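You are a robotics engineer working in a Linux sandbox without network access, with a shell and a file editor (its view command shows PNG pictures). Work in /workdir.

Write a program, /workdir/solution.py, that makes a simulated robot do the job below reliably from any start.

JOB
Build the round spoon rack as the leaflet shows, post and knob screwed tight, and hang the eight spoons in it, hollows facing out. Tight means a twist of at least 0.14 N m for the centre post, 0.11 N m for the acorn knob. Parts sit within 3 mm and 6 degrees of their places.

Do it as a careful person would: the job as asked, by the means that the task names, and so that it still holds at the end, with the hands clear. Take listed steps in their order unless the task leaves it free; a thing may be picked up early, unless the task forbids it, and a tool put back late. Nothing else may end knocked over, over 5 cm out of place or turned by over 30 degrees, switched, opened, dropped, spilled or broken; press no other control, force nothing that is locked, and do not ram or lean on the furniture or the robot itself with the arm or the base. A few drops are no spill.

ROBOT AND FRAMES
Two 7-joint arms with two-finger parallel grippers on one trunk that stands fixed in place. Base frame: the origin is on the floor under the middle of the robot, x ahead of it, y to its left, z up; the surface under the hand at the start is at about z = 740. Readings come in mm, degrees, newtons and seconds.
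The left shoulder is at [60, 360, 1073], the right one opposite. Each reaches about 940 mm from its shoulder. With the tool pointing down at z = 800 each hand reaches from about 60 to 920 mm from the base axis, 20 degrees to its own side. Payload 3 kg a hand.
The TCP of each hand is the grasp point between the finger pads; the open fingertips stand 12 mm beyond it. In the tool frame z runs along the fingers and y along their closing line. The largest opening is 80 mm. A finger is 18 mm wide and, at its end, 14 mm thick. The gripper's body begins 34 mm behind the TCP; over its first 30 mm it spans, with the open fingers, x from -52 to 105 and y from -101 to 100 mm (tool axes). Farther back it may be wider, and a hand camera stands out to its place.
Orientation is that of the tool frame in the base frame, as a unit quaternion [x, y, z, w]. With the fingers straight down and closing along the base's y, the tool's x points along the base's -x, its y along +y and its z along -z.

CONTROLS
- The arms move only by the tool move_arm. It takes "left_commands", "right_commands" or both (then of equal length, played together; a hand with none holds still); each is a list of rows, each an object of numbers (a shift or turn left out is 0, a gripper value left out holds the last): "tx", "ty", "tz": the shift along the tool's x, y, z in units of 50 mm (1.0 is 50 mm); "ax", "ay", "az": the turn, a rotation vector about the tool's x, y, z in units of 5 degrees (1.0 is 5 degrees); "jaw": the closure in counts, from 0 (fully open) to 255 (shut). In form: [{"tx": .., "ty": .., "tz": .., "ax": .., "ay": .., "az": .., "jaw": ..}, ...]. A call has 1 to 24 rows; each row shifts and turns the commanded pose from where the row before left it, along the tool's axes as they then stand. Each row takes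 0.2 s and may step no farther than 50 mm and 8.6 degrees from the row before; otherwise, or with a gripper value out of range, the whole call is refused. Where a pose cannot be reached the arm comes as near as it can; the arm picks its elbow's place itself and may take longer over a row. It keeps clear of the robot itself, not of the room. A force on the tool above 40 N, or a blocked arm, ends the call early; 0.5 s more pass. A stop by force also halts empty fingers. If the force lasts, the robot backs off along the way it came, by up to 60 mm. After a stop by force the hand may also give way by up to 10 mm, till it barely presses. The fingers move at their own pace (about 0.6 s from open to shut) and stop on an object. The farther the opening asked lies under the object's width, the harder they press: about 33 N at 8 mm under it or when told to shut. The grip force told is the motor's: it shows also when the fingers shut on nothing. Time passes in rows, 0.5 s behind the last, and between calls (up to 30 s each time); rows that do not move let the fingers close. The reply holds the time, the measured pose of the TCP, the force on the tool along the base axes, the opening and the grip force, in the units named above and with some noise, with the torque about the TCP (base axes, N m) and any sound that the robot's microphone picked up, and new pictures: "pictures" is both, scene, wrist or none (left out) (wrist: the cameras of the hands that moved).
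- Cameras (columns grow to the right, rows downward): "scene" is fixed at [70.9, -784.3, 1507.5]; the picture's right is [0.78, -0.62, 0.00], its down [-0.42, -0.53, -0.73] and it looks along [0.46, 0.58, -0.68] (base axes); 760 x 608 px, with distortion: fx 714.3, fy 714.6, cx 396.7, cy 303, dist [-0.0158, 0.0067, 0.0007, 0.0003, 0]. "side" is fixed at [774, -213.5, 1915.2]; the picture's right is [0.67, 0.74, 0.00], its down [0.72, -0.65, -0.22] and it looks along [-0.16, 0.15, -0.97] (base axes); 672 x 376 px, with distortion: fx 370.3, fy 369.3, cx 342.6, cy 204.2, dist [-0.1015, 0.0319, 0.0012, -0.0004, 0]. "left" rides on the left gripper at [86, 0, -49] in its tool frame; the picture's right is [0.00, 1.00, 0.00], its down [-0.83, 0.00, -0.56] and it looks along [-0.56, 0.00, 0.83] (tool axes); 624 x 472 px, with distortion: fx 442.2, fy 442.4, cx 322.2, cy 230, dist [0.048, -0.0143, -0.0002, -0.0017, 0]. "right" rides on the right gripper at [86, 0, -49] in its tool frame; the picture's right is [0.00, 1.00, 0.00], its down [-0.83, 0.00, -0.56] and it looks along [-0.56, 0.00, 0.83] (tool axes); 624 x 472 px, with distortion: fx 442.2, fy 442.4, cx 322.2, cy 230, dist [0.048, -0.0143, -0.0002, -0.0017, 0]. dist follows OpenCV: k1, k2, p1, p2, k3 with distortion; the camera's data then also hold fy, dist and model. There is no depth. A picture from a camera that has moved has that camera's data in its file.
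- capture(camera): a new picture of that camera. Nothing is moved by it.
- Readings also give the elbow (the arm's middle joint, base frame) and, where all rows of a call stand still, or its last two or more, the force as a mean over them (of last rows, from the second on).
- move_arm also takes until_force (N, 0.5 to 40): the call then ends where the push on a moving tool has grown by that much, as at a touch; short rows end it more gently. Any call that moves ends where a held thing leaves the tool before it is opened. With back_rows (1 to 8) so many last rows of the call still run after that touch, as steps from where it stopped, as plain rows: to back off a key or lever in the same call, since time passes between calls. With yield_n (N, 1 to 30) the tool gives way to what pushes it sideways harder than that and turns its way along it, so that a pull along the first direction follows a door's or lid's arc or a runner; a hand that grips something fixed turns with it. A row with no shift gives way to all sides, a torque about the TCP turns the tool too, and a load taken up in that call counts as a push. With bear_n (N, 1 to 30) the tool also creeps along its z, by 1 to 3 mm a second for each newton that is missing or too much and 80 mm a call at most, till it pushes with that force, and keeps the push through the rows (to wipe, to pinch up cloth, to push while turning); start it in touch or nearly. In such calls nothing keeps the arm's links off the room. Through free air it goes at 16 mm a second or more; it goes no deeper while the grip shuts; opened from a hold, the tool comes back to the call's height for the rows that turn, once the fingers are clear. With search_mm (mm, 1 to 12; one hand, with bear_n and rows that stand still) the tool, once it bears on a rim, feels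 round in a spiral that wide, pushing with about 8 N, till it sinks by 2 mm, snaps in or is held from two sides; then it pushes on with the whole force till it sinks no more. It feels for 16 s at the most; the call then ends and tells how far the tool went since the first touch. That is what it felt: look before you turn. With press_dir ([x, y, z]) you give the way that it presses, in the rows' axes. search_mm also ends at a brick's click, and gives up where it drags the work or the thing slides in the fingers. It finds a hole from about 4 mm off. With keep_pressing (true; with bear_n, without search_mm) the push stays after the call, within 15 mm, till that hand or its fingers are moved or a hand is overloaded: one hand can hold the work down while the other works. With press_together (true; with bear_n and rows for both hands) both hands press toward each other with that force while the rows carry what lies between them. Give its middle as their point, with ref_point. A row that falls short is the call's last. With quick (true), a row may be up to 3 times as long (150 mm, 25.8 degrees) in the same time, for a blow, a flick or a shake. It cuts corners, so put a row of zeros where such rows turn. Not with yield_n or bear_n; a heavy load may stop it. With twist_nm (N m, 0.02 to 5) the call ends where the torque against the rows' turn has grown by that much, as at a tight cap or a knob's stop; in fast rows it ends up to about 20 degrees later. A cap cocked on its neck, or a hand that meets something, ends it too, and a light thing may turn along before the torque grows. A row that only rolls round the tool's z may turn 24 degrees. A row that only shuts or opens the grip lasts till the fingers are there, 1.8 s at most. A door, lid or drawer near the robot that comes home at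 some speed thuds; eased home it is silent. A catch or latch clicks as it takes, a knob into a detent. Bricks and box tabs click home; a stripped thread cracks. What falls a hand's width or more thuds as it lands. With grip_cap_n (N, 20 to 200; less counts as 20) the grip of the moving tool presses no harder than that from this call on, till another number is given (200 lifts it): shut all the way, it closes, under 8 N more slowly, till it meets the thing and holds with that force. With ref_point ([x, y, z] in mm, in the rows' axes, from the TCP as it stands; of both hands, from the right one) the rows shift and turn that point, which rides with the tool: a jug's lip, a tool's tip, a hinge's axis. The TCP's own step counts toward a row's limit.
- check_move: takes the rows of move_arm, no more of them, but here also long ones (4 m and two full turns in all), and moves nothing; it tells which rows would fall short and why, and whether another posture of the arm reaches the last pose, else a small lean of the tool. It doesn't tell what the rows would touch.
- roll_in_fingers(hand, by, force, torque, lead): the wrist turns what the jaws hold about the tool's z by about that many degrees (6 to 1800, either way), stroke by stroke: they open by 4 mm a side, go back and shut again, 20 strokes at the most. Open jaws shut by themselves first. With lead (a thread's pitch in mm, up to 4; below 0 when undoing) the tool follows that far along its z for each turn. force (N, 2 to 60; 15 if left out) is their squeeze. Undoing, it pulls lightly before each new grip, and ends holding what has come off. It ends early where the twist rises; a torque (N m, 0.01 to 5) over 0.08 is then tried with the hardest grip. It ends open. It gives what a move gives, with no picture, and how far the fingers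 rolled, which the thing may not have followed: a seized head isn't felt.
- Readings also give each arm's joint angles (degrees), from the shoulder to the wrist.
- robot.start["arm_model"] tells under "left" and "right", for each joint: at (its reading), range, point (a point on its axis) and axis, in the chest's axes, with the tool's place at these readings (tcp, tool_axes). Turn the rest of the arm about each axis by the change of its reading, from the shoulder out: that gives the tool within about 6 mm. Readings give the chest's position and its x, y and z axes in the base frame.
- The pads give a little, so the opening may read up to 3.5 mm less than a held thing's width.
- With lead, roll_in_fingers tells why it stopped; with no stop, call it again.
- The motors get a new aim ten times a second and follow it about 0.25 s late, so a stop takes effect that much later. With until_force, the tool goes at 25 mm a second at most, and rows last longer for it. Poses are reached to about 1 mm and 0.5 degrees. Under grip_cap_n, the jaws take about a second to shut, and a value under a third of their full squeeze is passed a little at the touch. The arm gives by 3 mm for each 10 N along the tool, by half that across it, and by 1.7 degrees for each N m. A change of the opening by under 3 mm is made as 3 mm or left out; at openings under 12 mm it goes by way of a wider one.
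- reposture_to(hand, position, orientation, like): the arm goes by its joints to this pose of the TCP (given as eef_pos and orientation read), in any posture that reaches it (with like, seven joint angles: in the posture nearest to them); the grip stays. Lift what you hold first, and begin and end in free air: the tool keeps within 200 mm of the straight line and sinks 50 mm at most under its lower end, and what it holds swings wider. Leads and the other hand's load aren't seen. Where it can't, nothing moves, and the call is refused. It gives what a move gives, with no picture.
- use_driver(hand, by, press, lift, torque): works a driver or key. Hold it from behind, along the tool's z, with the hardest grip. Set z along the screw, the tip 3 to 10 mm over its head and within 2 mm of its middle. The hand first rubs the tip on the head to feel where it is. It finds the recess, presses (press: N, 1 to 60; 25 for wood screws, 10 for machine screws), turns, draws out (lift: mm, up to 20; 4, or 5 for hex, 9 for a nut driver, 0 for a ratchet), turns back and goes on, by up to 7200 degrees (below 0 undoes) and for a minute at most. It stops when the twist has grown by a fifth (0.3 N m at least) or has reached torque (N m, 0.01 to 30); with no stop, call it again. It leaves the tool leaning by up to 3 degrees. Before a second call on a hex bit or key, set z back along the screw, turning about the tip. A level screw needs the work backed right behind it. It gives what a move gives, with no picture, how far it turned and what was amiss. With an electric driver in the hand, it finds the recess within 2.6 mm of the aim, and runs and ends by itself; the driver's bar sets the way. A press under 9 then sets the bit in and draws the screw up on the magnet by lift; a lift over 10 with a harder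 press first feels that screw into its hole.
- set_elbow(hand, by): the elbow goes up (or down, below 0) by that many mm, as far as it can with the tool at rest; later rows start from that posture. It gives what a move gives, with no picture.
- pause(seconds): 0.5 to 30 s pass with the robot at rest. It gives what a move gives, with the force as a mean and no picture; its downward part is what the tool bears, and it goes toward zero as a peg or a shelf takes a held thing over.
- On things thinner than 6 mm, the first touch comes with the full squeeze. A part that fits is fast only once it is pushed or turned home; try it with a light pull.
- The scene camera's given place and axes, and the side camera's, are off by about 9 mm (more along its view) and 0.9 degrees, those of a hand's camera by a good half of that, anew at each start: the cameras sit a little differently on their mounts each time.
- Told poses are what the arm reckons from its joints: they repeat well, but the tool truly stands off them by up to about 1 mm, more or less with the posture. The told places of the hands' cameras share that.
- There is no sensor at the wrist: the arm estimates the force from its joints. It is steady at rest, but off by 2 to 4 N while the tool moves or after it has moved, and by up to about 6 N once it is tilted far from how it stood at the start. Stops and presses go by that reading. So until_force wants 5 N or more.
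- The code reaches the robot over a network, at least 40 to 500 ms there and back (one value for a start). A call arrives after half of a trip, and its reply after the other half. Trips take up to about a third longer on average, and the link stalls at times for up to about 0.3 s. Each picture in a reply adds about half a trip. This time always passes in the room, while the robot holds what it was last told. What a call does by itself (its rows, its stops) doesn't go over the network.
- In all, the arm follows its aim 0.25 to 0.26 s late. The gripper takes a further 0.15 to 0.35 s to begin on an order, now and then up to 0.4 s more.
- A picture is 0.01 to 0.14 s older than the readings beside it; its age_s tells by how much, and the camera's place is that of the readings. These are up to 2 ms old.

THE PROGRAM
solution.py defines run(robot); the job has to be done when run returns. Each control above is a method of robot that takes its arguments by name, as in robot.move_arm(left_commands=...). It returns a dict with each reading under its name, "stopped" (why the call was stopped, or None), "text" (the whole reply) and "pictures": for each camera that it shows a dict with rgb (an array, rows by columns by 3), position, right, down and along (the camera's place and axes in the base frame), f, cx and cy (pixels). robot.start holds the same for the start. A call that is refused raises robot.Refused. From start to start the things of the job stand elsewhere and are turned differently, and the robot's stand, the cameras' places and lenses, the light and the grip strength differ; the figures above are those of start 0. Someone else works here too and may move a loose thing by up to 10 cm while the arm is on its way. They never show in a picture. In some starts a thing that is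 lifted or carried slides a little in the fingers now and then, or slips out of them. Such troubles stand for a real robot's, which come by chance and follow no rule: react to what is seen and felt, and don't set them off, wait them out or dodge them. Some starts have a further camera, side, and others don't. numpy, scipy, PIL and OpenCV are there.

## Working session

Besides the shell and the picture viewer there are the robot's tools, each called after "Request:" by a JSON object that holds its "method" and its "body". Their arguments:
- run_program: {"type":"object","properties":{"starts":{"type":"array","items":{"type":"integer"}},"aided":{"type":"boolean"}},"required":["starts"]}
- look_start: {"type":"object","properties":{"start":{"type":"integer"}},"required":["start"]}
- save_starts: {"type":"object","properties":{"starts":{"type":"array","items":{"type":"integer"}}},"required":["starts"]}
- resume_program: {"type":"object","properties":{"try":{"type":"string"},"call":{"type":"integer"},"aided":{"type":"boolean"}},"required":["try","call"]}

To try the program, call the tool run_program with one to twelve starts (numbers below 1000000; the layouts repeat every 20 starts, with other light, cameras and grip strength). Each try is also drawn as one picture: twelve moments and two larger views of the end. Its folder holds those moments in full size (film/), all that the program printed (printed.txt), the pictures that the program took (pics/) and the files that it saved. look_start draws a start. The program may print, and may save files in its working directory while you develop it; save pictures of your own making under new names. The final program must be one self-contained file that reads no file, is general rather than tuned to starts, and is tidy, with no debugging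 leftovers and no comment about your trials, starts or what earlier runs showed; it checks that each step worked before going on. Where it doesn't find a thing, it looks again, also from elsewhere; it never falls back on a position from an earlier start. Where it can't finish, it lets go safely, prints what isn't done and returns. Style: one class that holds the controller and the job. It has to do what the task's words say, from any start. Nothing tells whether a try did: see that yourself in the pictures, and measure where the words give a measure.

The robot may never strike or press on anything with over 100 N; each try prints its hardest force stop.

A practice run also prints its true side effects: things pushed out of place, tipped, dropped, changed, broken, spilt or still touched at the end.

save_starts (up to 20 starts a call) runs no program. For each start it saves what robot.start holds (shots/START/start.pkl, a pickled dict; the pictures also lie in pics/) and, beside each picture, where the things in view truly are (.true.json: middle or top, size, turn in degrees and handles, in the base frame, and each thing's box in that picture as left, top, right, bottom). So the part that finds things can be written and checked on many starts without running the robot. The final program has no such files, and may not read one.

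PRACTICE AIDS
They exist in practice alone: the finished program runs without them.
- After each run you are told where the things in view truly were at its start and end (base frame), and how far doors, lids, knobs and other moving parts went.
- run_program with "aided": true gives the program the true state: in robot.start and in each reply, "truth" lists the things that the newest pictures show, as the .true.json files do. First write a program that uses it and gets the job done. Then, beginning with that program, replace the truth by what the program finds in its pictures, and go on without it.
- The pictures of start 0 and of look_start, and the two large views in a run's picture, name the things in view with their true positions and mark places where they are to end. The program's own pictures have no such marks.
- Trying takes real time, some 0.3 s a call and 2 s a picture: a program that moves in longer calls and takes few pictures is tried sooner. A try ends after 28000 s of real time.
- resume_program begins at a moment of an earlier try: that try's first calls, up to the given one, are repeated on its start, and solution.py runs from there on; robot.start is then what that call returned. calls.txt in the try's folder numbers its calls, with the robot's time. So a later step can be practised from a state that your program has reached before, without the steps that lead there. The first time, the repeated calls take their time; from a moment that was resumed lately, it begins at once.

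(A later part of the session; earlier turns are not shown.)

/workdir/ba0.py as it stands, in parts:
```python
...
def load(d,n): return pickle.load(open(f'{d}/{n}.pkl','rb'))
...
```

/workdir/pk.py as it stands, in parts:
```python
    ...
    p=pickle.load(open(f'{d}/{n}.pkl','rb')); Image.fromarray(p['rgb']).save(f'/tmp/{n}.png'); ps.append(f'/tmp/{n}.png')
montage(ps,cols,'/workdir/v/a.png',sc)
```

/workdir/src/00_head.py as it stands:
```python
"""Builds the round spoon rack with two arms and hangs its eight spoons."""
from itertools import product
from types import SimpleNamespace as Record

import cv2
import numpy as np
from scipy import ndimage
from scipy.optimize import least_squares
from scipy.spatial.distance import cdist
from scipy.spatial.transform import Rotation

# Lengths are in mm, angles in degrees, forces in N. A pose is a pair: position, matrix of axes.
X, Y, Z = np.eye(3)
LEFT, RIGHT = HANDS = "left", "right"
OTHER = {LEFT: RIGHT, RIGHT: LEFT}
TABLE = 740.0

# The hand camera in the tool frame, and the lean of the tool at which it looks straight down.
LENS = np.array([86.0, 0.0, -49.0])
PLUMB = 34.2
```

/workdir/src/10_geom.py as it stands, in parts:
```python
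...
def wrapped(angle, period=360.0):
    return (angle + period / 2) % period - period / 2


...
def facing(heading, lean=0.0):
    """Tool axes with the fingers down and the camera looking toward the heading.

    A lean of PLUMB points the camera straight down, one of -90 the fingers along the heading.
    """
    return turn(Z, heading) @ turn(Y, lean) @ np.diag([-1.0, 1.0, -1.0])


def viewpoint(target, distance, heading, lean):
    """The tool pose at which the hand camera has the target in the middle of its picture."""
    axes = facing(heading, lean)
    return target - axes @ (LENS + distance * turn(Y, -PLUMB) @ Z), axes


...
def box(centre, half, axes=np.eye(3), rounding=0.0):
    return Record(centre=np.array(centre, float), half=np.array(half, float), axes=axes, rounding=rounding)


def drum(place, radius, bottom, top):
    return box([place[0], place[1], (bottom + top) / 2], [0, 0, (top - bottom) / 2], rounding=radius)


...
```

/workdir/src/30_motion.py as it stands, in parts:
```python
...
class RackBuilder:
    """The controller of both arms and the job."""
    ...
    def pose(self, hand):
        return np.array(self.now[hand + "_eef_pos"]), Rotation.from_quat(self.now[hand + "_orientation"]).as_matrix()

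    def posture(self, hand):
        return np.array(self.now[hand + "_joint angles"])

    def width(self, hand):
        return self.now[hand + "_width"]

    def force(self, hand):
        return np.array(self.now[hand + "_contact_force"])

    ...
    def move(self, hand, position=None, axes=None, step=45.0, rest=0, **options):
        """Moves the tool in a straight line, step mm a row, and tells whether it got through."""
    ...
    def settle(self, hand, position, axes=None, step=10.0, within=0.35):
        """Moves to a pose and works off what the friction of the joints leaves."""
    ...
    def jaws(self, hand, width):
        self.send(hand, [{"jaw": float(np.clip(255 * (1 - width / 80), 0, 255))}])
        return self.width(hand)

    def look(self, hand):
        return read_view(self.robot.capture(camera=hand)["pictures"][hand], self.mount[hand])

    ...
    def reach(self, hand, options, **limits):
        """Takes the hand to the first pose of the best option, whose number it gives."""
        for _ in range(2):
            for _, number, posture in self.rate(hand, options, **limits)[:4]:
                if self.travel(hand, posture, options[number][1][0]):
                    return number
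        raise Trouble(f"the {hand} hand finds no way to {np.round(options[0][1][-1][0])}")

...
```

Request:
{"method": "run_program", "body": {"starts": [100,101]}}

```text
start 100: the program crashed; ended at 20 s after 15 calls; force stops 0; side effects: none; picture: runs/018_start100/film.png
truly, at the start (base frame, mm): spoon rack foot middle [692.0, -95.0, 819.0], turned 74.0 degrees; large spoon wheel middle [703.0, -312.0, 753.0], turned -96.0 degrees; small crown wheel middle [563.0, -565.0, 751.0], turned 16.0 degrees; boxwood spindle middle [498.0, -211.0, 784.0], turned -99.0 degrees; boxwood spindle middle [491.0, -252.0, 784.0], turned -99.0 degrees; boxwood spindle middle [484.0, -294.0, 784.0], turned -99.0 degrees; boxwood spindle middle [478.0, -335.0, 784.0], turned -99.0 degrees; boxwood spindle middle [541.0, -218.0, 784.0], turned -99.0 degrees; boxwood spindle middle [535.0, -259.0, 784.0], turned -99.0 degrees; boxwood spindle middle [528.0, -301.0, 784.0], turned -99.0 degrees; boxwood spindle middle [521.0, -342.0, 784.0], turned -99.0 degrees; boxwood spoon middle [529.0, 280.0, 756.0], turned -81.0 degrees; boxwood spoon middle [538.0, 222.0, 756.0], turned -81.0 degrees; boxwood spoon middle [547.0, 165.0, 756.0], turned -81.0 degrees; boxwood spoon middle [555.0, 108.0, 756.0], turned -81.0 degrees; boxwood spoon middle [853.0, 296.0, 756.0], turned -127.0 degrees
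truly, at the end (base frame, mm): spoon rack foot middle [692.0, -95.0, 819.0], turned 74.0 degrees; large spoon wheel middle [703.0, -312.0, 753.0], turned -96.0 degrees; small crown wheel middle [563.0, -565.0, 751.0], turned 16.0 degrees; boxwood spindle middle [498.0, -211.0, 784.0], turned -99.0 degrees; boxwood spindle middle [491.0, -252.0, 784.0], turned -99.0 degrees; boxwood spindle middle [484.0, -294.0, 784.0], turned -99.0 degrees; boxwood spindle middle [478.0, -335.0, 784.0], turned -99.0 degrees; boxwood spindle middle [541.0, -218.0, 784.0], turned -99.0 degrees; boxwood spindle middle [535.0, -259.0, 784.0], turned -99.0 degrees; boxwood spindle middle [528.0, -301.0, 784.0], turned -99.0 degrees; boxwood spindle middle [521.0, -342.0, 784.0], turned -99.0 degrees; boxwood spoon middle [529.0, 280.0, 756.0], turned -81.0 degrees; boxwood spoon middle [538.0, 222.0, 756.0], turned -81.0 degrees; boxwood spoon middle [547.0, 165.0, 756.0], turned -81.0 degrees; boxwood spoon middle [555.0, 108.0, 756.0], turned -81.0 degrees; boxwood spoon middle [853.0, 296.0, 756.0], turned -127.0 degrees
[ 10.4  -8.8   7.6 119.9  10.   97.3  16.5] 5.4
[  9.6  33.4   5.3  60.5   1.9 105.8  14.7] 8.2
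[-11.   32.9  -3.1  61.3  -3.1 105.3 -14.1] 10.0
[-12.4  -8.6  -5.9 119.7  -9.6  97.6 -16.9] 12.8
[-17.3 -13.6  17.  124.1   3.1  98.9  -2.2] 17.3
[ -6.   28.6   9.7  68.5  -3.5 103.6   3.1] 20.0
Traceback (most recent call last):
  File "solution.py", line 395, in run
    b.reach(hand,[(0,[(p,R)])]); b.look(hand); print(b.posture(hand),b.now['time'])
    ~~~~~~~^^^^^^^^^^^^^^^^^^^^
  File "solution.py", line 319, in reach
    raise Trouble(f"the {hand} hand finds no way to {np.round(options[0][1][-1][0])}")
<run_path>.Trouble: the left hand finds no way to [ 684.   50. 1125.]

start 101: the program crashed; ended at 21 s after 15 calls; force stops 0; side effects: none; picture: runs/018_start101/film.png
truly, at the start (base frame, mm): spoon rack foot middle [470.0, -24.0, 819.0], turned -86.0 degrees; large spoon wheel middle [524.0, -319.0, 753.0], turned 176.0 degrees; small crown wheel middle [364.0, -527.0, 751.0], turned 109.0 degrees; boxwood spindle middle [301.0, -222.0, 784.0], turned -93.0 degrees; boxwood spindle middle [299.0, -264.0, 784.0], turned -93.0 degrees; boxwood spindle middle [297.0, -306.0, 784.0], turned -93.0 degrees; boxwood spindle middle [295.0, -348.0, 784.0], turned -93.0 degrees; boxwood spindle middle [345.0, -224.0, 784.0], turned -93.0 degrees; boxwood spindle middle [343.0, -266.0, 784.0], turned -93.0 degrees; boxwood spindle middle [341.0, -308.0, 784.0], turned -93.0 degrees; boxwood spindle middle [339.0, -350.0, 784.0], turned -93.0 degrees; boxwood spoon middle [360.0, 290.0, 756.0], turned -88.0 degrees; boxwood spoon middle [361.0, 232.0, 756.0], turned -88.0 degrees; boxwood spoon middle [363.0, 175.0, 756.0], turned -88.0 degrees; boxwood spoon middle [365.0, 117.0, 756.0], turned -88.0 degrees; boxwood spoon middle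 [565.0, 310.0, 756.0], turned -96.0 degrees
truly, at the end (base frame, mm): spoon rack foot middle [470.0, -24.0, 819.0], turned -86.0 degrees; large spoon wheel middle [524.0, -319.0, 753.0], turned 176.0 degrees; small crown wheel middle [364.0, -527.0, 751.0], turned 109.0 degrees; boxwood spindle middle [301.0, -222.0, 784.0], turned -93.0 degrees; boxwood spindle middle [299.0, -264.0, 784.0], turned -93.0 degrees; boxwood spindle middle [297.0, -306.0, 784.0], turned -93.0 degrees; boxwood spindle middle [295.0, -348.0, 784.0], turned -93.0 degrees; boxwood spindle middle [345.0, -224.0, 784.0], turned -93.0 degrees; boxwood spindle middle [343.0, -266.0, 784.0], turned -93.0 degrees; boxwood spindle middle [341.0, -308.0, 784.0], turned -93.0 degrees; boxwood spindle middle [339.0, -350.0, 784.0], turned -93.0 degrees; boxwood spoon middle [360.0, 290.0, 756.0], turned -88.0 degrees; boxwood spoon middle [361.0, 232.0, 756.0], turned -88.0 degrees; boxwood spoon middle [363.0, 175.0, 756.0], turned -88.0 degrees; boxwood spoon middle [365.0, 117.0, 756.0], turned -88.0 degrees; boxwood spoon middle [565.0, 310.0, 756.0], turned -96.0 degrees
[  6.9  -8.7  10.9 119.7  10.4  97.7  16.2] 4.5
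[  7.3  33.4   8.7  60.7   0.5 105.6  15.6] 7.4
[-10.8  33.2  -2.9  60.7  -3.2 105.6 -14.1] 10.0
[-12.3  -8.6  -5.7 119.7  -9.9  97.4 -16.7] 13.6
[ -5.2 -13.2   6.1 124.2   1.3  98.8   0.2] 17.5
[ -3.4  27.9   5.9  69.3  -2.  102.8   2.3] 20.2
Traceback (most recent call last):
  File "solution.py", line 395, in run
    b.reach(hand,[(0,[(p,R)])]); b.look(hand); print(b.posture(hand),b.now['time'])
    ~~~~~~~^^^^^^^^^^^^^^^^^^^^
  File "solution.py", line 319, in reach
    raise Trouble(f"the {hand} hand finds no way to {np.round(options[0][1][-1][0])}")
<run_path>.Trouble: the left hand finds no way to [ 684.   50. 1125.]
```

```bash
cd /workdir; cat > src/x_survey.py <<'E'

    def park(self, hand):
        self.reach(hand, [(0, [(np.array([330, 560 if hand == LEFT else -560, 1150.0]), facing(0))])])

    def peer(self, hand, target, distance, headings=(0,), leans=(34, 24, 14, 4)):
        self.reach(hand, [(abs(lean - leans[0]) / 5 + abs(wrapped(heading - headings[0])) / 20, [viewpoint(np.array(target, float), distance, heading, lean)])
                          for heading in headings for lean in leans])
        return self.look(hand)

def run(robot):
    b=RackBuilder(robot)
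    b.park(LEFT)
    for hand,ys in((RIGHT,(-200,-520)),(LEFT,(350,50))):
        for y,xs in zip(ys,((420,740),(740,420))):
            for x in xs:
                b.peer(hand,[x,y,TABLE],490,(0,-20,20))
        b.park(hand)
E
cat src/00_head.py src/10_geom.py src/20_vision.py src/30_motion.py src/x_survey.py > solution.py
```

```text
(no output)
```

Request:
{"method": "run_program", "body": {"starts": [100,101,102,103,104,105,106,107,108,109]}}

```text
start 100: the program ran to its end; ended at 29 s after 21 calls; force stops 0; side effects: none; picture: runs/019_start100/film.png
truly, at the start (base frame, mm): spoon rack foot middle [692.0, -95.0, 819.0], turned 74.0 degrees; large spoon wheel middle [703.0, -312.0, 753.0], turned -96.0 degrees; small crown wheel middle [563.0, -565.0, 751.0], turned 16.0 degrees; boxwood spindle middle [498.0, -211.0, 784.0], turned -99.0 degrees; boxwood spindle middle [491.0, -252.0, 784.0], turned -99.0 degrees; boxwood spindle middle [484.0, -294.0, 784.0], turned -99.0 degrees; boxwood spindle middle [478.0, -335.0, 784.0], turned -99.0 degrees; boxwood spindle middle [541.0, -218.0, 784.0], turned -99.0 degrees; boxwood spindle middle [535.0, -259.0, 784.0], turned -99.0 degrees; boxwood spindle middle [528.0, -301.0, 784.0], turned -99.0 degrees; boxwood spindle middle [521.0, -342.0, 784.0], turned -99.0 degrees; boxwood spoon middle [529.0, 280.0, 756.0], turned -81.0 degrees; boxwood spoon middle [538.0, 222.0, 756.0], turned -81.0 degrees; boxwood spoon middle [547.0, 165.0, 756.0], turned -81.0 degrees; boxwood spoon middle [555.0, 108.0, 756.0], turned -81.0 degrees; boxwood spoon middle [853.0, 296.0, 756.0], turned -127.0 degrees
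truly, at the end (base frame, mm): spoon rack foot middle [692.0, -95.0, 819.0], turned 74.0 degrees; large spoon wheel middle [703.0, -312.0, 753.0], turned -96.0 degrees; small crown wheel middle [563.0, -565.0, 751.0], turned 16.0 degrees; boxwood spindle middle [498.0, -211.0, 784.0], turned -99.0 degrees; boxwood spindle middle [491.0, -252.0, 784.0], turned -99.0 degrees; boxwood spindle middle [484.0, -294.0, 784.0], turned -99.0 degrees; boxwood spindle middle [478.0, -335.0, 784.0], turned -99.0 degrees; boxwood spindle middle [541.0, -218.0, 784.0], turned -99.0 degrees; boxwood spindle middle [535.0, -259.0, 784.0], turned -99.0 degrees; boxwood spindle middle [528.0, -301.0, 784.0], turned -99.0 degrees; boxwood spindle middle [521.0, -342.0, 784.0], turned -99.0 degrees; boxwood spoon middle [529.0, 280.0, 756.0], turned -81.0 degrees; boxwood spoon middle [538.0, 222.0, 756.0], turned -81.0 degrees; boxwood spoon middle [547.0, 165.0, 756.0], turned -81.0 degrees; boxwood spoon middle [555.0, 108.0, 756.0], turned -81.0 degrees; boxwood spoon middle [853.0, 296.0, 756.0], turned -127.0 degrees

start 101: the program ran to its end; ended at 31 s after 21 calls; force stops 0; side effects: none; picture: runs/019_start101/film.png
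truly, at the start (base frame, mm): spoon rack foot middle [470.0, -24.0, 819.0], turned -86.0 degrees; large spoon wheel middle [524.0, -319.0, 753.0], turned 176.0 degrees; small crown wheel middle [364.0, -527.0, 751.0], turned 109.0 degrees; boxwood spindle middle [301.0, -222.0, 784.0], turned -93.0 degrees; boxwood spindle middle [299.0, -264.0, 784.0], turned -93.0 degrees; boxwood spindle middle [297.0, -306.0, 784.0], turned -93.0 degrees; boxwood spindle middle [295.0, -348.0, 784.0], turned -93.0 degrees; boxwood spindle middle [345.0, -224.0, 784.0], turned -93.0 degrees; boxwood spindle middle [343.0, -266.0, 784.0], turned -93.0 degrees; boxwood spindle middle [341.0, -308.0, 784.0], turned -93.0 degrees; boxwood spindle middle [339.0, -350.0, 784.0], turned -93.0 degrees; boxwood spoon middle [360.0, 290.0, 756.0], turned -88.0 degrees; boxwood spoon middle [361.0, 232.0, 756.0], turned -88.0 degrees; boxwood spoon middle [363.0, 175.0, 756.0], turned -88.0 degrees; boxwood spoon middle [365.0, 117.0, 756.0], turned -88.0 degrees; boxwood spoon middle [565.0, 310.0, 756.0], turned -96.0 degrees
truly, at the end (base frame, mm): spoon rack foot middle [470.0, -24.0, 819.0], turned -86.0 degrees; large spoon wheel middle [524.0, -319.0, 753.0], turned 176.0 degrees; small crown wheel middle [364.0, -527.0, 751.0], turned 109.0 degrees; boxwood spindle middle [301.0, -222.0, 784.0], turned -93.0 degrees; boxwood spindle middle [299.0, -264.0, 784.0], turned -93.0 degrees; boxwood spindle middle [297.0, -306.0, 784.0], turned -93.0 degrees; boxwood spindle middle [295.0, -348.0, 784.0], turned -93.0 degrees; boxwood spindle middle [345.0, -224.0, 784.0], turned -93.0 degrees; boxwood spindle middle [343.0, -266.0, 784.0], turned -93.0 degrees; boxwood spindle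 middle [341.0, -308.0, 784.0], turned -93.0 degrees; boxwood spindle middle [339.0, -350.0, 784.0], turned -93.0 degrees; boxwood spoon middle [360.0, 290.0, 756.0], turned -88.0 degrees; boxwood spoon middle [361.0, 232.0, 756.0], turned -88.0 degrees; boxwood spoon middle [363.0, 175.0, 756.0], turned -88.0 degrees; boxwood spoon middle [365.0, 117.0, 756.0], turned -88.0 degrees; boxwood spoon middle [565.0, 310.0, 756.0], turned -96.0 degrees

start 102: the program ran to its end; ended at 28 s after 21 calls; force stops 0; side effects: none; picture: runs/019_start102/film.png
truly, at the start (base frame, mm): spoon rack foot middle [483.0, -96.0, 819.0], turned 69.0 degrees; large spoon wheel middle [519.0, -311.0, 753.0], turned -90.0 degrees; small crown wheel middle [459.0, -504.0, 751.0], turned -105.0 degrees; boxwood spindle middle [320.0, -229.0, 784.0], turned -81.0 degrees; boxwood spindle middle [327.0, -271.0, 784.0], turned -81.0 degrees; boxwood spindle middle [333.0, -312.0, 784.0], turned -81.0 degrees; boxwood spindle middle [340.0, -354.0, 784.0], turned -81.0 degrees; boxwood spindle middle [364.0, -222.0, 784.0], turned -81.0 degrees; boxwood spindle middle [370.0, -264.0, 784.0], turned -81.0 degrees; boxwood spindle middle [377.0, -305.0, 784.0], turned -81.0 degrees; boxwood spindle middle [383.0, -347.0, 784.0], turned -81.0 degrees; boxwood spoon middle [367.0, 342.0, 756.0], turned -102.0 degrees; boxwood spoon middle [355.0, 285.0, 756.0], turned -102.0 degrees; boxwood spoon middle [343.0, 228.0, 756.0], turned -102.0 degrees; boxwood spoon middle [331.0, 171.0, 756.0], turned -102.0 degrees; boxwood spoon middle [584.0, 327.0, 756.0], turned -88.0 degrees
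truly, at the end (base frame, mm): spoon rack foot middle [483.0, -96.0, 819.0], turned 69.0 degrees; large spoon wheel middle [519.0, -311.0, 753.0], turned -90.0 degrees; small crown wheel middle [459.0, -504.0, 751.0], turned -105.0 degrees; boxwood spindle middle [320.0, -229.0, 784.0], turned -81.0 degrees; boxwood spindle middle [327.0, -271.0, 784.0], turned -81.0 degrees; boxwood spindle middle [333.0, -312.0, 784.0], turned -81.0 degrees; boxwood spindle middle [340.0, -354.0, 784.0], turned -81.0 degrees; boxwood spindle middle [364.0, -222.0, 784.0], turned -81.0 degrees; boxwood spindle middle [370.0, -264.0, 784.0], turned -81.0 degrees; boxwood spindle middle [377.0, -305.0, 784.0], turned -81.0 degrees; boxwood spindle middle [383.0, -347.0, 784.0], turned -81.0 degrees; boxwood spoon middle [367.0, 342.0, 756.0], turned -102.0 degrees; boxwood spoon middle [355.0, 285.0, 756.0], turned -102.0 degrees; boxwood spoon middle [343.0, 228.0, 756.0], turned -102.0 degrees; boxwood spoon middle [331.0, 171.0, 756.0], turned -102.0 degrees; boxwood spoon middle [584.0, 327.0, 756.0], turned -88.0 degrees

start 103: the program ran to its end; ended at 29 s after 21 calls; force stops 0; side effects: none; picture: runs/019_start103/film.png
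truly, at the start (base frame, mm): spoon rack foot middle [657.0, -112.0, 819.0], turned 20.0 degrees; large spoon wheel middle [734.0, -339.0, 753.0], turned -89.0 degrees; small crown wheel middle [499.0, -542.0, 751.0], turned -122.0 degrees; boxwood spindle middle [453.0, -224.0, 784.0], turned -101.0 degrees; boxwood spindle middle [446.0, -265.0, 784.0], turned -101.0 degrees; boxwood spindle middle [438.0, -307.0, 784.0], turned -101.0 degrees; boxwood spindle middle [430.0, -348.0, 784.0], turned -101.0 degrees; boxwood spindle middle [497.0, -232.0, 784.0], turned -101.0 degrees; boxwood spindle middle [489.0, -273.0, 784.0], turned -101.0 degrees; boxwood spindle middle [481.0, -315.0, 784.0], turned -101.0 degrees; boxwood spindle middle [473.0, -356.0, 784.0], turned -101.0 degrees; boxwood spoon middle [489.0, 322.0, 756.0], turned -81.0 degrees; boxwood spoon middle [498.0, 265.0, 756.0], turned -81.0 degrees; boxwood spoon middle [507.0, 207.0, 756.0], turned -81.0 degrees; boxwood spoon middle [516.0, 150.0, 756.0], turned -81.0 degrees; boxwood spoon middle [705.0, 276.0, 756.0], turned -94.0 degrees
truly, at the end (base frame, mm): spoon rack foot middle [657.0, -112.0, 819.0], turned 20.0 degrees; large spoon wheel middle [734.0, -339.0, 753.0], turned -89.0 degrees; small crown wheel middle [499.0, -542.0, 751.0], turned -122.0 degrees; boxwood spindle middle [453.0, -224.0, 784.0], turned -101.0 degrees; boxwood spindle middle [446.0, -265.0, 784.0], turned -101.0 degrees; boxwood spindle middle [438.0, -307.0, 784.0], turned -101.0 degrees; boxwood spindle middle [430.0, -348.0, 784.0], turned -101.0 degrees; boxwood spindle middle [497.0, -232.0, 784.0], turned -101.0 degrees; boxwood spindle middle [489.0, -273.0, 784.0], turned -101.0 degrees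; boxwood spindle middle [481.0, -315.0, 784.0], turned -101.0 degrees; boxwood spindle middle [473.0, -356.0, 784.0], turned -101.0 degrees; boxwood spoon middle [489.0, 322.0, 756.0], turned -81.0 degrees; boxwood spoon middle [498.0, 265.0, 756.0], turned -81.0 degrees; boxwood spoon middle [507.0, 207.0, 756.0], turned -81.0 degrees; boxwood spoon middle [516.0, 150.0, 756.0], turned -81.0 degrees; boxwood spoon middle [705.0, 276.0, 756.0], turned -94.0 degrees

start 104: the program ran to its end; ended at 28 s after 21 calls; force stops 0; side effects: none; picture: runs/019_start104/film.png
truly, at the start (base frame, mm): spoon rack foot middle [597.0, -12.0, 819.0], turned 65.0 degrees; large spoon wheel middle [636.0, -330.0, 753.0], turned -89.0 degrees; small crown wheel middle [434.0, -450.0, 751.0], turned -78.0 degrees; boxwood spindle middle [401.0, -143.0, 784.0], turned -102.0 degrees; boxwood spindle middle [393.0, -184.0, 784.0], turned -102.0 degrees; boxwood spindle middle [384.0, -225.0, 784.0], turned -102.0 degrees; boxwood spindle middle [376.0, -267.0, 784.0], turned -102.0 degrees; boxwood spindle middle [444.0, -152.0, 784.0], turned -102.0 degrees; boxwood spindle middle [436.0, -193.0, 784.0], turned -102.0 degrees; boxwood spindle middle [428.0, -234.0, 784.0], turned -102.0 degrees; boxwood spindle middle [419.0, -275.0, 784.0], turned -102.0 degrees; boxwood spoon middle [443.0, 308.0, 756.0], turned -90.0 degrees; boxwood spoon middle [443.0, 250.0, 756.0], turned -90.0 degrees; boxwood spoon middle [443.0, 192.0, 756.0], turned -90.0 degrees; boxwood spoon middle [443.0, 134.0, 756.0], turned -90.0 degrees; boxwood spoon middle [660.0, 298.0, 756.0], turned -89.0 degrees
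truly, at the end (base frame, mm): spoon rack foot middle [597.0, -12.0, 819.0], turned 65.0 degrees; large spoon wheel middle [636.0, -330.0, 753.0], turned -89.0 degrees; small crown wheel middle [434.0, -450.0, 751.0], turned -78.0 degrees; boxwood spindle middle [401.0, -143.0, 784.0], turned -102.0 degrees; boxwood spindle middle [393.0, -184.0, 784.0], turned -102.0 degrees; boxwood spindle middle [384.0, -225.0, 784.0], turned -102.0 degrees; boxwood spindle middle [376.0, -267.0, 784.0], turned -102.0 degrees; boxwood spindle middle [444.0, -152.0, 784.0], turned -102.0 degrees; boxwood spindle middle [436.0, -193.0, 784.0], turned -102.0 degrees; boxwood spindle middle [428.0, -234.0, 784.0], turned -102.0 degrees; boxwood spindle middle [419.0, -275.0, 784.0], turned -102.0 degrees; boxwood spoon middle [443.0, 308.0, 756.0], turned -90.0 degrees; boxwood spoon middle [443.0, 250.0, 756.0], turned -90.0 degrees; boxwood spoon middle [443.0, 192.0, 756.0], turned -90.0 degrees; boxwood spoon middle [443.0, 134.0, 756.0], turned -90.0 degrees; boxwood spoon middle [660.0, 298.0, 756.0], turned -89.0 degrees

start 105: the program ran to its end; ended at 29 s after 21 calls; force stops 0; side effects: none; picture: runs/019_start105/film.png
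truly, at the start (base frame, mm): spoon rack foot middle [580.0, -60.0, 819.0], turned -173.0 degrees; large spoon wheel middle [613.0, -296.0, 753.0], turned 87.0 degrees; small crown wheel middle [418.0, -485.0, 751.0], turned -79.0 degrees; boxwood spindle middle [418.0, -191.0, 784.0], turned -92.0 degrees; boxwood spindle middle [417.0, -233.0, 784.0], turned -92.0 degrees; boxwood spindle middle [415.0, -275.0, 784.0], turned -92.0 degrees; boxwood spindle middle [414.0, -317.0, 784.0], turned -92.0 degrees; boxwood spindle middle [462.0, -193.0, 784.0], turned -92.0 degrees; boxwood spindle middle [461.0, -235.0, 784.0], turned -92.0 degrees; boxwood spindle middle [459.0, -277.0, 784.0], turned -92.0 degrees; boxwood spindle middle [458.0, -319.0, 784.0], turned -92.0 degrees; boxwood spoon middle [461.0, 232.0, 756.0], turned -91.0 degrees; boxwood spoon middle [460.0, 174.0, 756.0], turned -91.0 degrees; boxwood spoon middle [459.0, 116.0, 756.0], turned -91.0 degrees; boxwood spoon middle [457.0, 58.0, 756.0], turned -91.0 degrees; boxwood spoon middle [646.0, 302.0, 756.0], turned -90.0 degrees
truly, at the end (base frame, mm): spoon rack foot middle [580.0, -60.0, 819.0], turned -173.0 degrees; large spoon wheel middle [613.0, -296.0, 753.0], turned 87.0 degrees; small crown wheel middle [418.0, -485.0, 751.0], turned -79.0 degrees; boxwood spindle middle [418.0, -191.0, 784.0], turned -92.0 degrees; boxwood spindle middle [417.0, -233.0, 784.0], turned -92.0 degrees; boxwood spindle middle [415.0, -275.0, 784.0], turned -92.0 degrees; boxwood spindle middle [414.0, -317.0, 784.0], turned -92.0 degrees; boxwood spindle middle [462.0, -193.0, 784.0], turned -92.0 degrees; boxwood spindle middle [461.0, -235.0, 784.0], turned -92.0 degrees; boxwood spindle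 middle [459.0, -277.0, 784.0], turned -92.0 degrees; boxwood spindle middle [458.0, -319.0, 784.0], turned -92.0 degrees; boxwood spoon middle [461.0, 232.0, 756.0], turned -91.0 degrees; boxwood spoon middle [460.0, 174.0, 756.0], turned -91.0 degrees; boxwood spoon middle [459.0, 116.0, 756.0], turned -91.0 degrees; boxwood spoon middle [457.0, 58.0, 756.0], turned -91.0 degrees; boxwood spoon middle [646.0, 302.0, 756.0], turned -90.0 degrees

start 106: the program ran to its end; ended at 29 s after 21 calls; force stops 0; side effects: none; picture: runs/019_start106/film.png
truly, at the start (base frame, mm): spoon rack foot middle [553.0, -174.0, 819.0], turned 5.0 degrees; large spoon wheel middle [642.0, -373.0, 753.0], turned -87.0 degrees; small crown wheel middle [472.0, -562.0, 751.0], turned -87.0 degrees; boxwood spindle middle [371.0, -187.0, 784.0], turned -91.0 degrees; boxwood spindle middle [371.0, -229.0, 784.0], turned -91.0 degrees; boxwood spindle middle [370.0, -271.0, 784.0], turned -91.0 degrees; boxwood spindle middle [369.0, -313.0, 784.0], turned -91.0 degrees; boxwood spindle middle [415.0, -187.0, 784.0], turned -91.0 degrees; boxwood spindle middle [415.0, -229.0, 784.0], turned -91.0 degrees; boxwood spindle middle [414.0, -271.0, 784.0], turned -91.0 degrees; boxwood spindle middle [413.0, -313.0, 784.0], turned -91.0 degrees; boxwood spoon middle [465.0, 276.0, 756.0], turned -92.0 degrees; boxwood spoon middle [463.0, 218.0, 756.0], turned -92.0 degrees; boxwood spoon middle [461.0, 160.0, 756.0], turned -92.0 degrees; boxwood spoon middle [460.0, 102.0, 756.0], turned -92.0 degrees; boxwood spoon middle [650.0, 262.0, 756.0], turned -95.0 degrees
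truly, at the end (base frame, mm): spoon rack foot middle [553.0, -174.0, 819.0], turned 5.0 degrees; large spoon wheel middle [642.0, -373.0, 753.0], turned -87.0 degrees; small crown wheel middle [472.0, -562.0, 751.0], turned -87.0 degrees; boxwood spindle middle [371.0, -187.0, 784.0], turned -91.0 degrees; boxwood spindle middle [371.0, -229.0, 784.0], turned -91.0 degrees; boxwood spindle middle [370.0, -271.0, 784.0], turned -91.0 degrees; boxwood spindle middle [369.0, -313.0, 784.0], turned -91.0 degrees; boxwood spindle middle [415.0, -187.0, 784.0], turned -91.0 degrees; boxwood spindle middle [415.0, -229.0, 784.0], turned -91.0 degrees; boxwood spindle middle [414.0, -271.0, 784.0], turned -91.0 degrees; boxwood spindle middle [413.0, -313.0, 784.0], turned -91.0 degrees; boxwood spoon middle [465.0, 276.0, 756.0], turned -92.0 degrees; boxwood spoon middle [463.0, 218.0, 756.0], turned -92.0 degrees; boxwood spoon middle [461.0, 160.0, 756.0], turned -92.0 degrees; boxwood spoon middle [460.0, 102.0, 756.0], turned -92.0 degrees; boxwood spoon middle [650.0, 262.0, 756.0], turned -95.0 degrees

start 107: the program ran to its end; ended at 26 s after 20 calls; force stops 0; side effects: none; picture: runs/019_start107/film.png
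truly, at the start (base frame, mm): spoon rack foot middle [554.0, 41.0, 819.0], turned 16.0 degrees; large spoon wheel middle [658.0, -277.0, 753.0], turned 6.0 degrees; small crown wheel middle [449.0, -402.0, 751.0], turned 92.0 degrees; boxwood spindle middle [428.0, -133.0, 784.0], turned -87.0 degrees; boxwood spindle middle [430.0, -175.0, 784.0], turned -87.0 degrees; boxwood spindle middle [432.0, -217.0, 784.0], turned -87.0 degrees; boxwood spindle middle [435.0, -259.0, 784.0], turned -87.0 degrees; boxwood spindle middle [472.0, -131.0, 784.0], turned -87.0 degrees; boxwood spindle middle [474.0, -173.0, 784.0], turned -87.0 degrees; boxwood spindle middle [476.0, -214.0, 784.0], turned -87.0 degrees; boxwood spindle middle [479.0, -256.0, 784.0], turned -87.0 degrees; boxwood spoon middle [390.0, 379.0, 756.0], turned -87.0 degrees; boxwood spoon middle [393.0, 321.0, 756.0], turned -87.0 degrees; boxwood spoon middle [396.0, 263.0, 756.0], turned -87.0 degrees; boxwood spoon middle [399.0, 205.0, 756.0], turned -87.0 degrees; boxwood spoon middle [567.0, 368.0, 756.0], turned -87.0 degrees
truly, at the end (base frame, mm): spoon rack foot middle [554.0, 41.0, 819.0], turned 16.0 degrees; large spoon wheel middle [658.0, -277.0, 753.0], turned 6.0 degrees; small crown wheel middle [449.0, -402.0, 751.0], turned 92.0 degrees; boxwood spindle middle [428.0, -133.0, 784.0], turned -87.0 degrees; boxwood spindle middle [430.0, -175.0, 784.0], turned -87.0 degrees; boxwood spindle middle [432.0, -217.0, 784.0], turned -87.0 degrees; boxwood spindle middle [435.0, -259.0, 784.0], turned -87.0 degrees; boxwood spindle middle [472.0, -131.0, 784.0], turned -87.0 degrees; boxwood spindle middle [474.0, -173.0, 784.0], turned -87.0 degrees; boxwood spindle middle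 [476.0, -214.0, 784.0], turned -87.0 degrees; boxwood spindle middle [479.0, -256.0, 784.0], turned -87.0 degrees; boxwood spoon middle [390.0, 379.0, 756.0], turned -87.0 degrees; boxwood spoon middle [393.0, 321.0, 756.0], turned -87.0 degrees; boxwood spoon middle [396.0, 263.0, 756.0], turned -87.0 degrees; boxwood spoon middle [399.0, 205.0, 756.0], turned -87.0 degrees; boxwood spoon middle [567.0, 368.0, 756.0], turned -87.0 degrees

start 108: the program ran to its end; ended at 28 s after 20 calls; force stops 0; side effects: none; picture: runs/019_start108/film.png
truly, at the start (base frame, mm): spoon rack foot middle [622.0, -39.0, 819.0], turned -109.0 degrees; large spoon wheel middle [609.0, -308.0, 753.0], turned -89.0 degrees; small crown wheel middle [467.0, -556.0, 751.0], turned -28.0 degrees; boxwood spindle middle [404.0, -218.0, 784.0], turned -88.0 degrees; boxwood spindle middle [406.0, -260.0, 784.0], turned -88.0 degrees; boxwood spindle middle [407.0, -302.0, 784.0], turned -88.0 degrees; boxwood spindle middle [408.0, -344.0, 784.0], turned -88.0 degrees; boxwood spindle middle [448.0, -216.0, 784.0], turned -88.0 degrees; boxwood spindle middle [450.0, -258.0, 784.0], turned -88.0 degrees; boxwood spindle middle [451.0, -300.0, 784.0], turned -88.0 degrees; boxwood spindle middle [452.0, -342.0, 784.0], turned -88.0 degrees; boxwood spoon middle [435.0, 267.0, 756.0], turned -82.0 degrees; boxwood spoon middle [443.0, 210.0, 756.0], turned -82.0 degrees; boxwood spoon middle [452.0, 152.0, 756.0], turned -82.0 degrees; boxwood spoon middle [460.0, 95.0, 756.0], turned -82.0 degrees; boxwood spoon middle [703.0, 292.0, 756.0], turned -105.0 degrees
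truly, at the end (base frame, mm): spoon rack foot middle [622.0, -39.0, 819.0], turned -109.0 degrees; large spoon wheel middle [609.0, -308.0, 753.0], turned -89.0 degrees; small crown wheel middle [467.0, -556.0, 751.0], turned -28.0 degrees; boxwood spindle middle [404.0, -218.0, 784.0], turned -88.0 degrees; boxwood spindle middle [406.0, -260.0, 784.0], turned -88.0 degrees; boxwood spindle middle [407.0, -302.0, 784.0], turned -88.0 degrees; boxwood spindle middle [408.0, -344.0, 784.0], turned -88.0 degrees; boxwood spindle middle [448.0, -216.0, 784.0], turned -88.0 degrees; boxwood spindle middle [450.0, -258.0, 784.0], turned -88.0 degrees; boxwood spindle middle [451.0, -300.0, 784.0], turned -88.0 degrees; boxwood spindle middle [452.0, -342.0, 784.0], turned -88.0 degrees; boxwood spoon middle [435.0, 267.0, 756.0], turned -82.0 degrees; boxwood spoon middle [443.0, 210.0, 756.0], turned -82.0 degrees; boxwood spoon middle [452.0, 152.0, 756.0], turned -82.0 degrees; boxwood spoon middle [460.0, 95.0, 756.0], turned -82.0 degrees; boxwood spoon middle [703.0, 292.0, 756.0], turned -105.0 degrees

start 109: the program ran to its end; ended at 37 s after 21 calls; force stops 0; side effects: none; picture: runs/019_start109/film.png
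truly, at the start (base frame, mm): spoon rack foot middle [565.0, -205.0, 819.0], turned -170.0 degrees; large spoon wheel middle [570.0, -456.0, 753.0], turned -85.0 degrees; small crown wheel middle [380.0, -566.0, 751.0], turned -86.0 degrees; boxwood spindle middle [352.0, -329.0, 784.0], turned -80.0 degrees; boxwood spindle middle [359.0, -370.0, 784.0], turned -80.0 degrees; boxwood spindle middle [367.0, -412.0, 784.0], turned -80.0 degrees; boxwood spindle middle [374.0, -453.0, 784.0], turned -80.0 degrees; boxwood spindle middle [396.0, -321.0, 784.0], turned -80.0 degrees; boxwood spindle middle [403.0, -363.0, 784.0], turned -80.0 degrees; boxwood spindle middle [410.0, -404.0, 784.0], turned -80.0 degrees; boxwood spindle middle [417.0, -446.0, 784.0], turned -80.0 degrees; boxwood spoon middle [413.0, 228.0, 756.0], turned -96.0 degrees; boxwood spoon middle [407.0, 170.0, 756.0], turned -96.0 degrees; boxwood spoon middle [401.0, 112.0, 756.0], turned -96.0 degrees; boxwood spoon middle [394.0, 55.0, 756.0], turned -96.0 degrees; boxwood spoon middle [618.0, 180.0, 756.0], turned -97.0 degrees
truly, at the end (base frame, mm): spoon rack foot middle [565.0, -205.0, 819.0], turned -170.0 degrees; large spoon wheel middle [570.0, -456.0, 753.0], turned -85.0 degrees; small crown wheel middle [380.0, -566.0, 751.0], turned -86.0 degrees; boxwood spindle middle [352.0, -329.0, 784.0], turned -80.0 degrees; boxwood spindle middle [359.0, -370.0, 784.0], turned -80.0 degrees; boxwood spindle middle [367.0, -412.0, 784.0], turned -80.0 degrees; boxwood spindle middle [374.0, -453.0, 784.0], turned -80.0 degrees; boxwood spindle middle [396.0, -321.0, 784.0], turned -80.0 degrees; boxwood spindle middle [403.0, -363.0, 784.0], turned -80.0 degrees; boxwood spindle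 middle [410.0, -404.0, 784.0], turned -80.0 degrees; boxwood spindle middle [417.0, -446.0, 784.0], turned -80.0 degrees; boxwood spoon middle [413.0, 228.0, 756.0], turned -96.0 degrees; boxwood spoon middle [407.0, 170.0, 756.0], turned -96.0 degrees; boxwood spoon middle [401.0, 112.0, 756.0], turned -96.0 degrees; boxwood spoon middle [394.0, 55.0, 756.0], turned -96.0 degrees; boxwood spoon middle [618.0, 180.0, 756.0], turned -97.0 degrees
```

```bash
cd /workdir; cat > tools.py <<'E'
import json,glob,pickle,sys,os,time
from PIL import Image
for f in ('00_head','10_geom','20_vision'): exec(open(f'/workdir/src/{f}.py').read())
np.set_printoptions(precision=2,suppress=True,linewidth=200)
def pic(f):
    f=f.replace('.png','').replace('.json','')
    d={k:np.array(v) if isinstance(v,list) else v for k,v in json.load(open(f+'.json')).items()}; d['rgb']=np.array(Image.open(f+'.png').convert('RGB')); d['file']=f; return d
def pics(run,cam='*'):
    fs=sorted(glob.glob(f'/workdir/runs/{run}/pics/*_{cam}.png'),key=lambda f:int(os.path.basename(f).split('_')[0]))
    return [pic(f) for f in fs if f.endswith(('left.png','right.png')) and not os.path.basename(f).startswith('000')]
def grid(ims,cols,out='/workdir/v/a.png',sc=1):
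    ims=[np.clip(i,0,255).astype(np.uint8) for i in ims]; ims=[np.dstack([i]*3) if i.ndim==2 else i for i in ims]
    h=max(i.shape[0] for i in ims); w=max(i.shape[1] for i in ims); rows=-(-len(ims)//cols)
    M=np.zeros((rows*h,cols*w,3),np.uint8)
    for k,i in enumerate(ims): M[k//cols*h:k//cols*h+i.shape[0],k%cols*w:k%cols*w+i.shape[1]]=i
    Image.fromarray(cv2.resize(M,None,fx=sc,fy=sc,interpolation=cv2.INTER_AREA if sc<1 else cv2.INTER_CUBIC)).save(out)
E
python3 - <<'E'
exec(open('tools.py').read())
ims=[]
for s in (101,103,106,109):
    P=pics(f'019_start{s}'); print(len(P)); ims+=[P[i]['rgb'] for i in (0,1,6,7)]
grid(ims,4,sc=0.8)
E
```

```text
8
8
8
8
```

View /workdir/v/a.png

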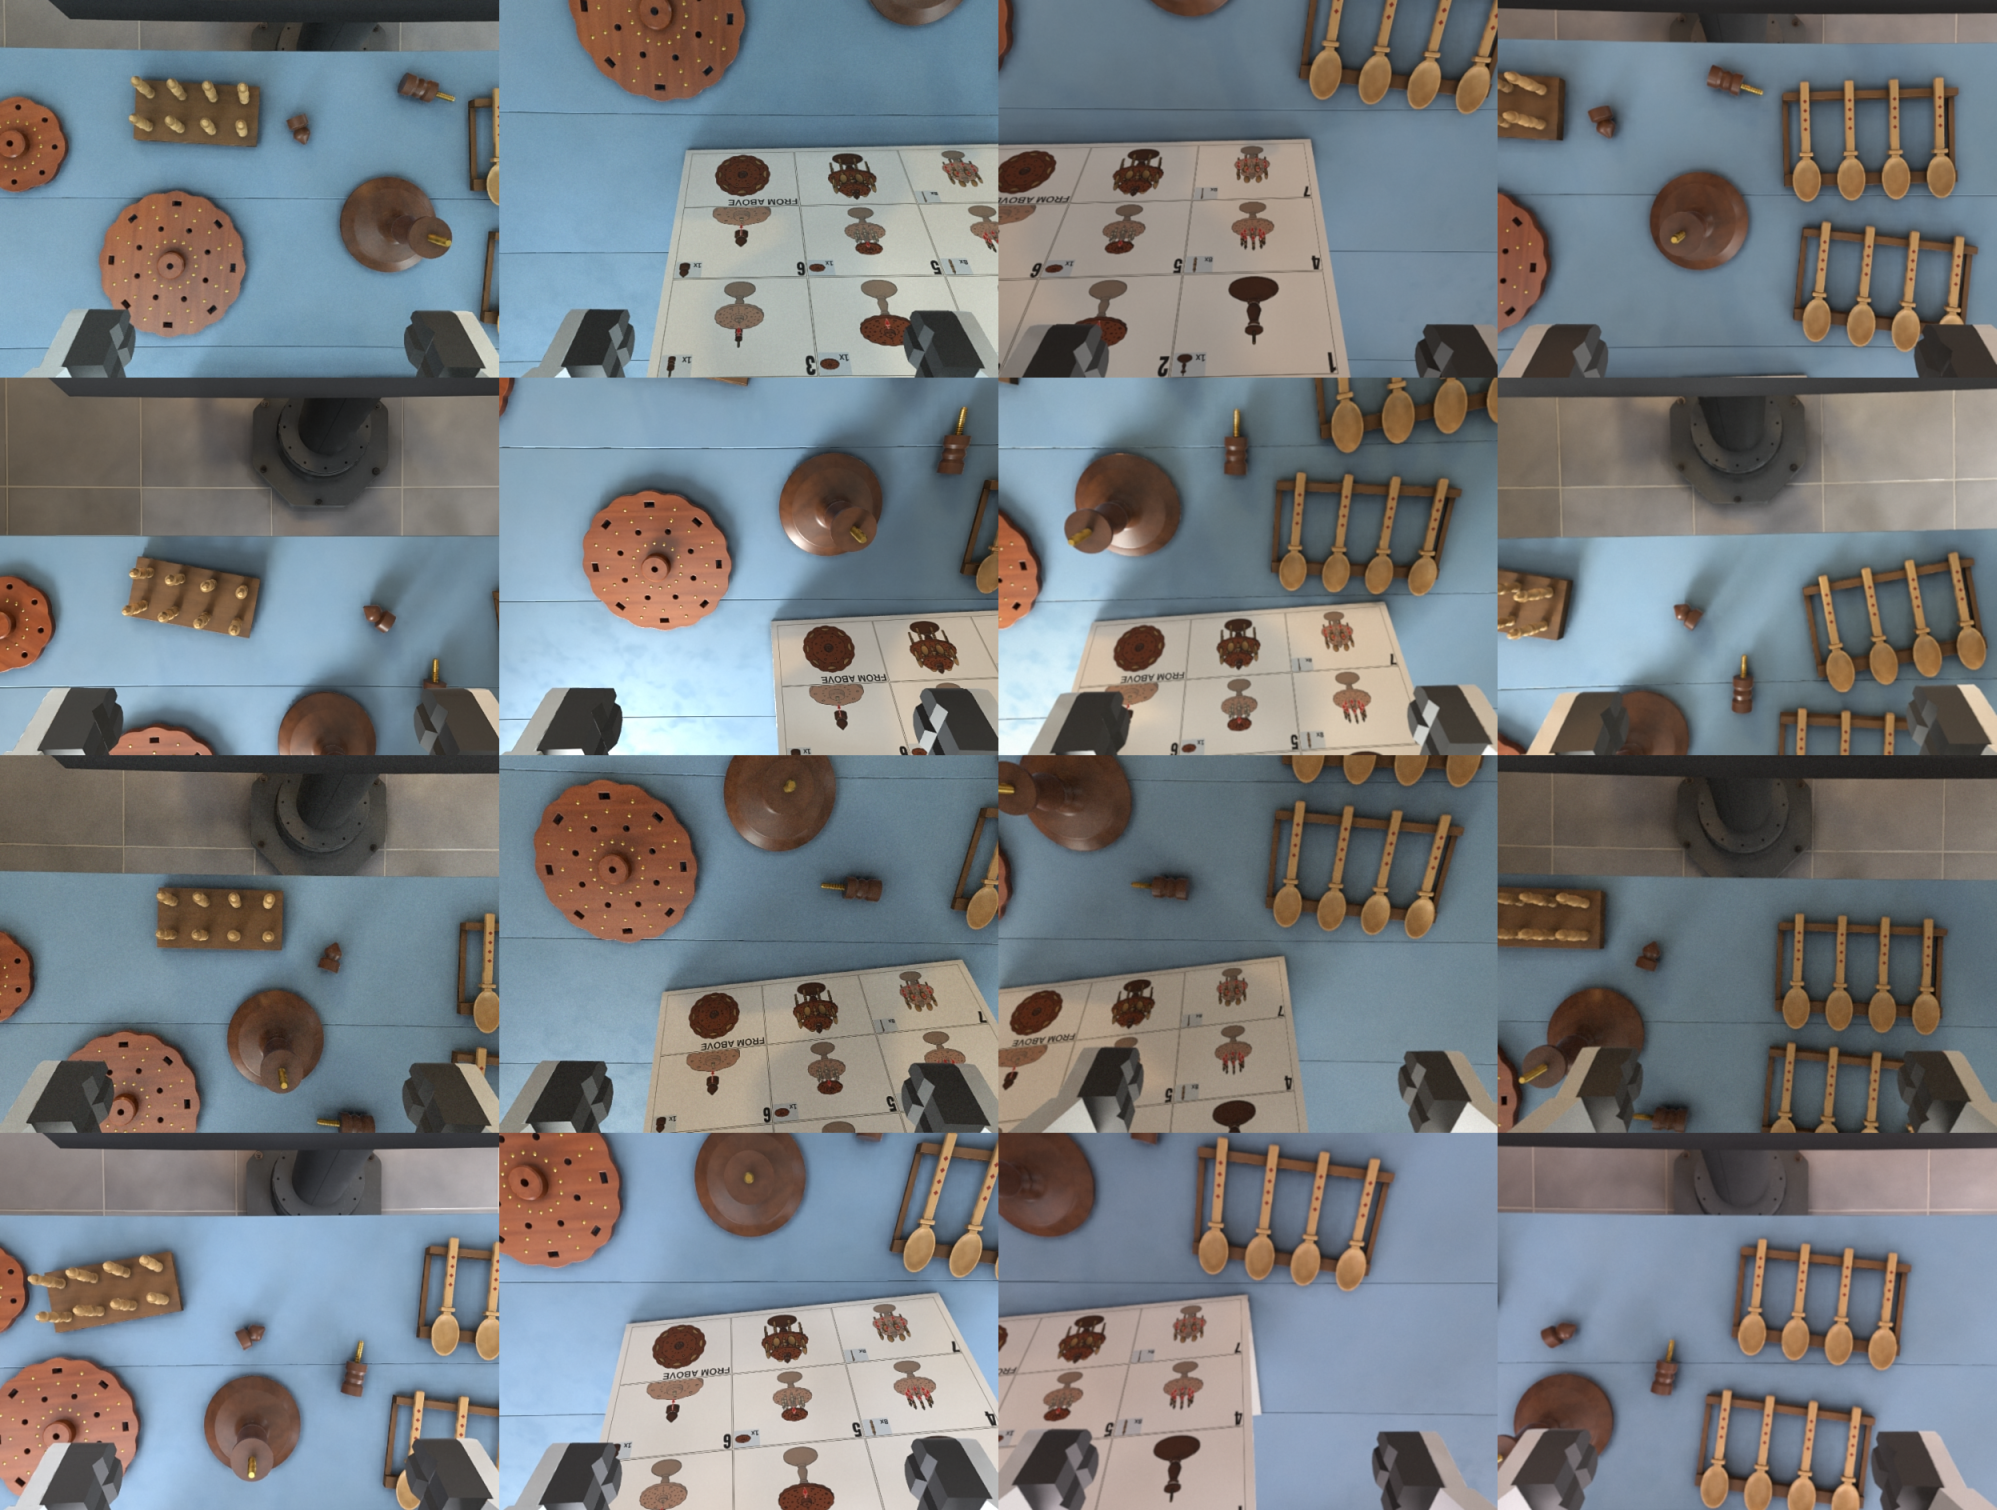

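```bash
cd /workdir; tail -4 runs/017_start0/calls.txt; cat > src/x_common.py <<'E'

import pickle
np.set_printoptions(precision=1,suppress=True,linewidth=200)
def begin(robot):
    print('model' , 'arm_model' in robot.start)
    if 'arm_model' not in robot.start: robot.start['arm_model']=pickle.load(open('/workdir/shots/0/start.pkl','rb'))['arm_model']
    b=RackBuilder(robot); b.mount={'right':np.r_[2.02,-1.39,15.85,0.116,-0.984,0.32],'left':np.r_[2.69,-1.22,6.38,-0.3,-0.29,0.31]}
    b.solids={'rack':[drum([692,-95],98,740,877),drum([692,-95],63,740,965)],'leaf':[box([900,-95,880],[80,200,150])]}
    return b
def show(b,h,tag=''):
    r=b.now; print(tag,h[0],b.pose(h)[0],'F',b.force(h),'T',r[h+'_wrist_torque'],'w',b.width(h),'q',np.round(b.posture(h)).astype(int),r['time'],r['stopped'] or '',r.get('sound') or '')
def cap(b,c,name):
    pickle.dump(b.robot.capture(camera=c)['pictures'][c],open(name+'.pkl','wb'))
E
cat > src/x1.py <<'E'
def run(robot):
    b=begin(robot); L,R=HANDS
    H=np.array([480,100,930.]); HB=facing(-120,-90); RB=facing(-120); g=H+[0,0,128.5-70+5]
    b.load[L]=[(x,0,0,20) for x in(-70,-30,30,60)]
    b.reach(L,[(0,[(H,HB)])]); show(b,L); cap(b,L,'a5'); b.jaws(R,56)
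    b.reach(R,[(0,[(g+[0,0,100],RB),(g+[0,0,60],RB)])]); show(b,R); cap(b,R,'a6'); cap(b,'scene','a7')
    b.move(R,g+[0,0,45],step=15); cap(b,R,'a8'); b.settle(R,g); cap(b,R,'a9'); cap(b,L,'a10'); show(b,R); show(b,L)
    b.jaws(R,0); show(b,R); show(b,L); b.jaws(L,40); b.move(L,H-HB[:,2]*150); cap(b,R,'a11'); cap(b,L,'a12'); show(b,R)
E
cat > mk.sh <<'E'
#!/bin/sh
cd /workdir/src; cat "$@" > ../solution.py
E
./mk.sh 00_head.py 10_geom.py 20_vision.py 30_motion.py x_common.py x1.py
```

```text
358 557.4 s move_arm
359 557.5 s capture
360 559.4 s move_arm
361 559.5 s capture
```

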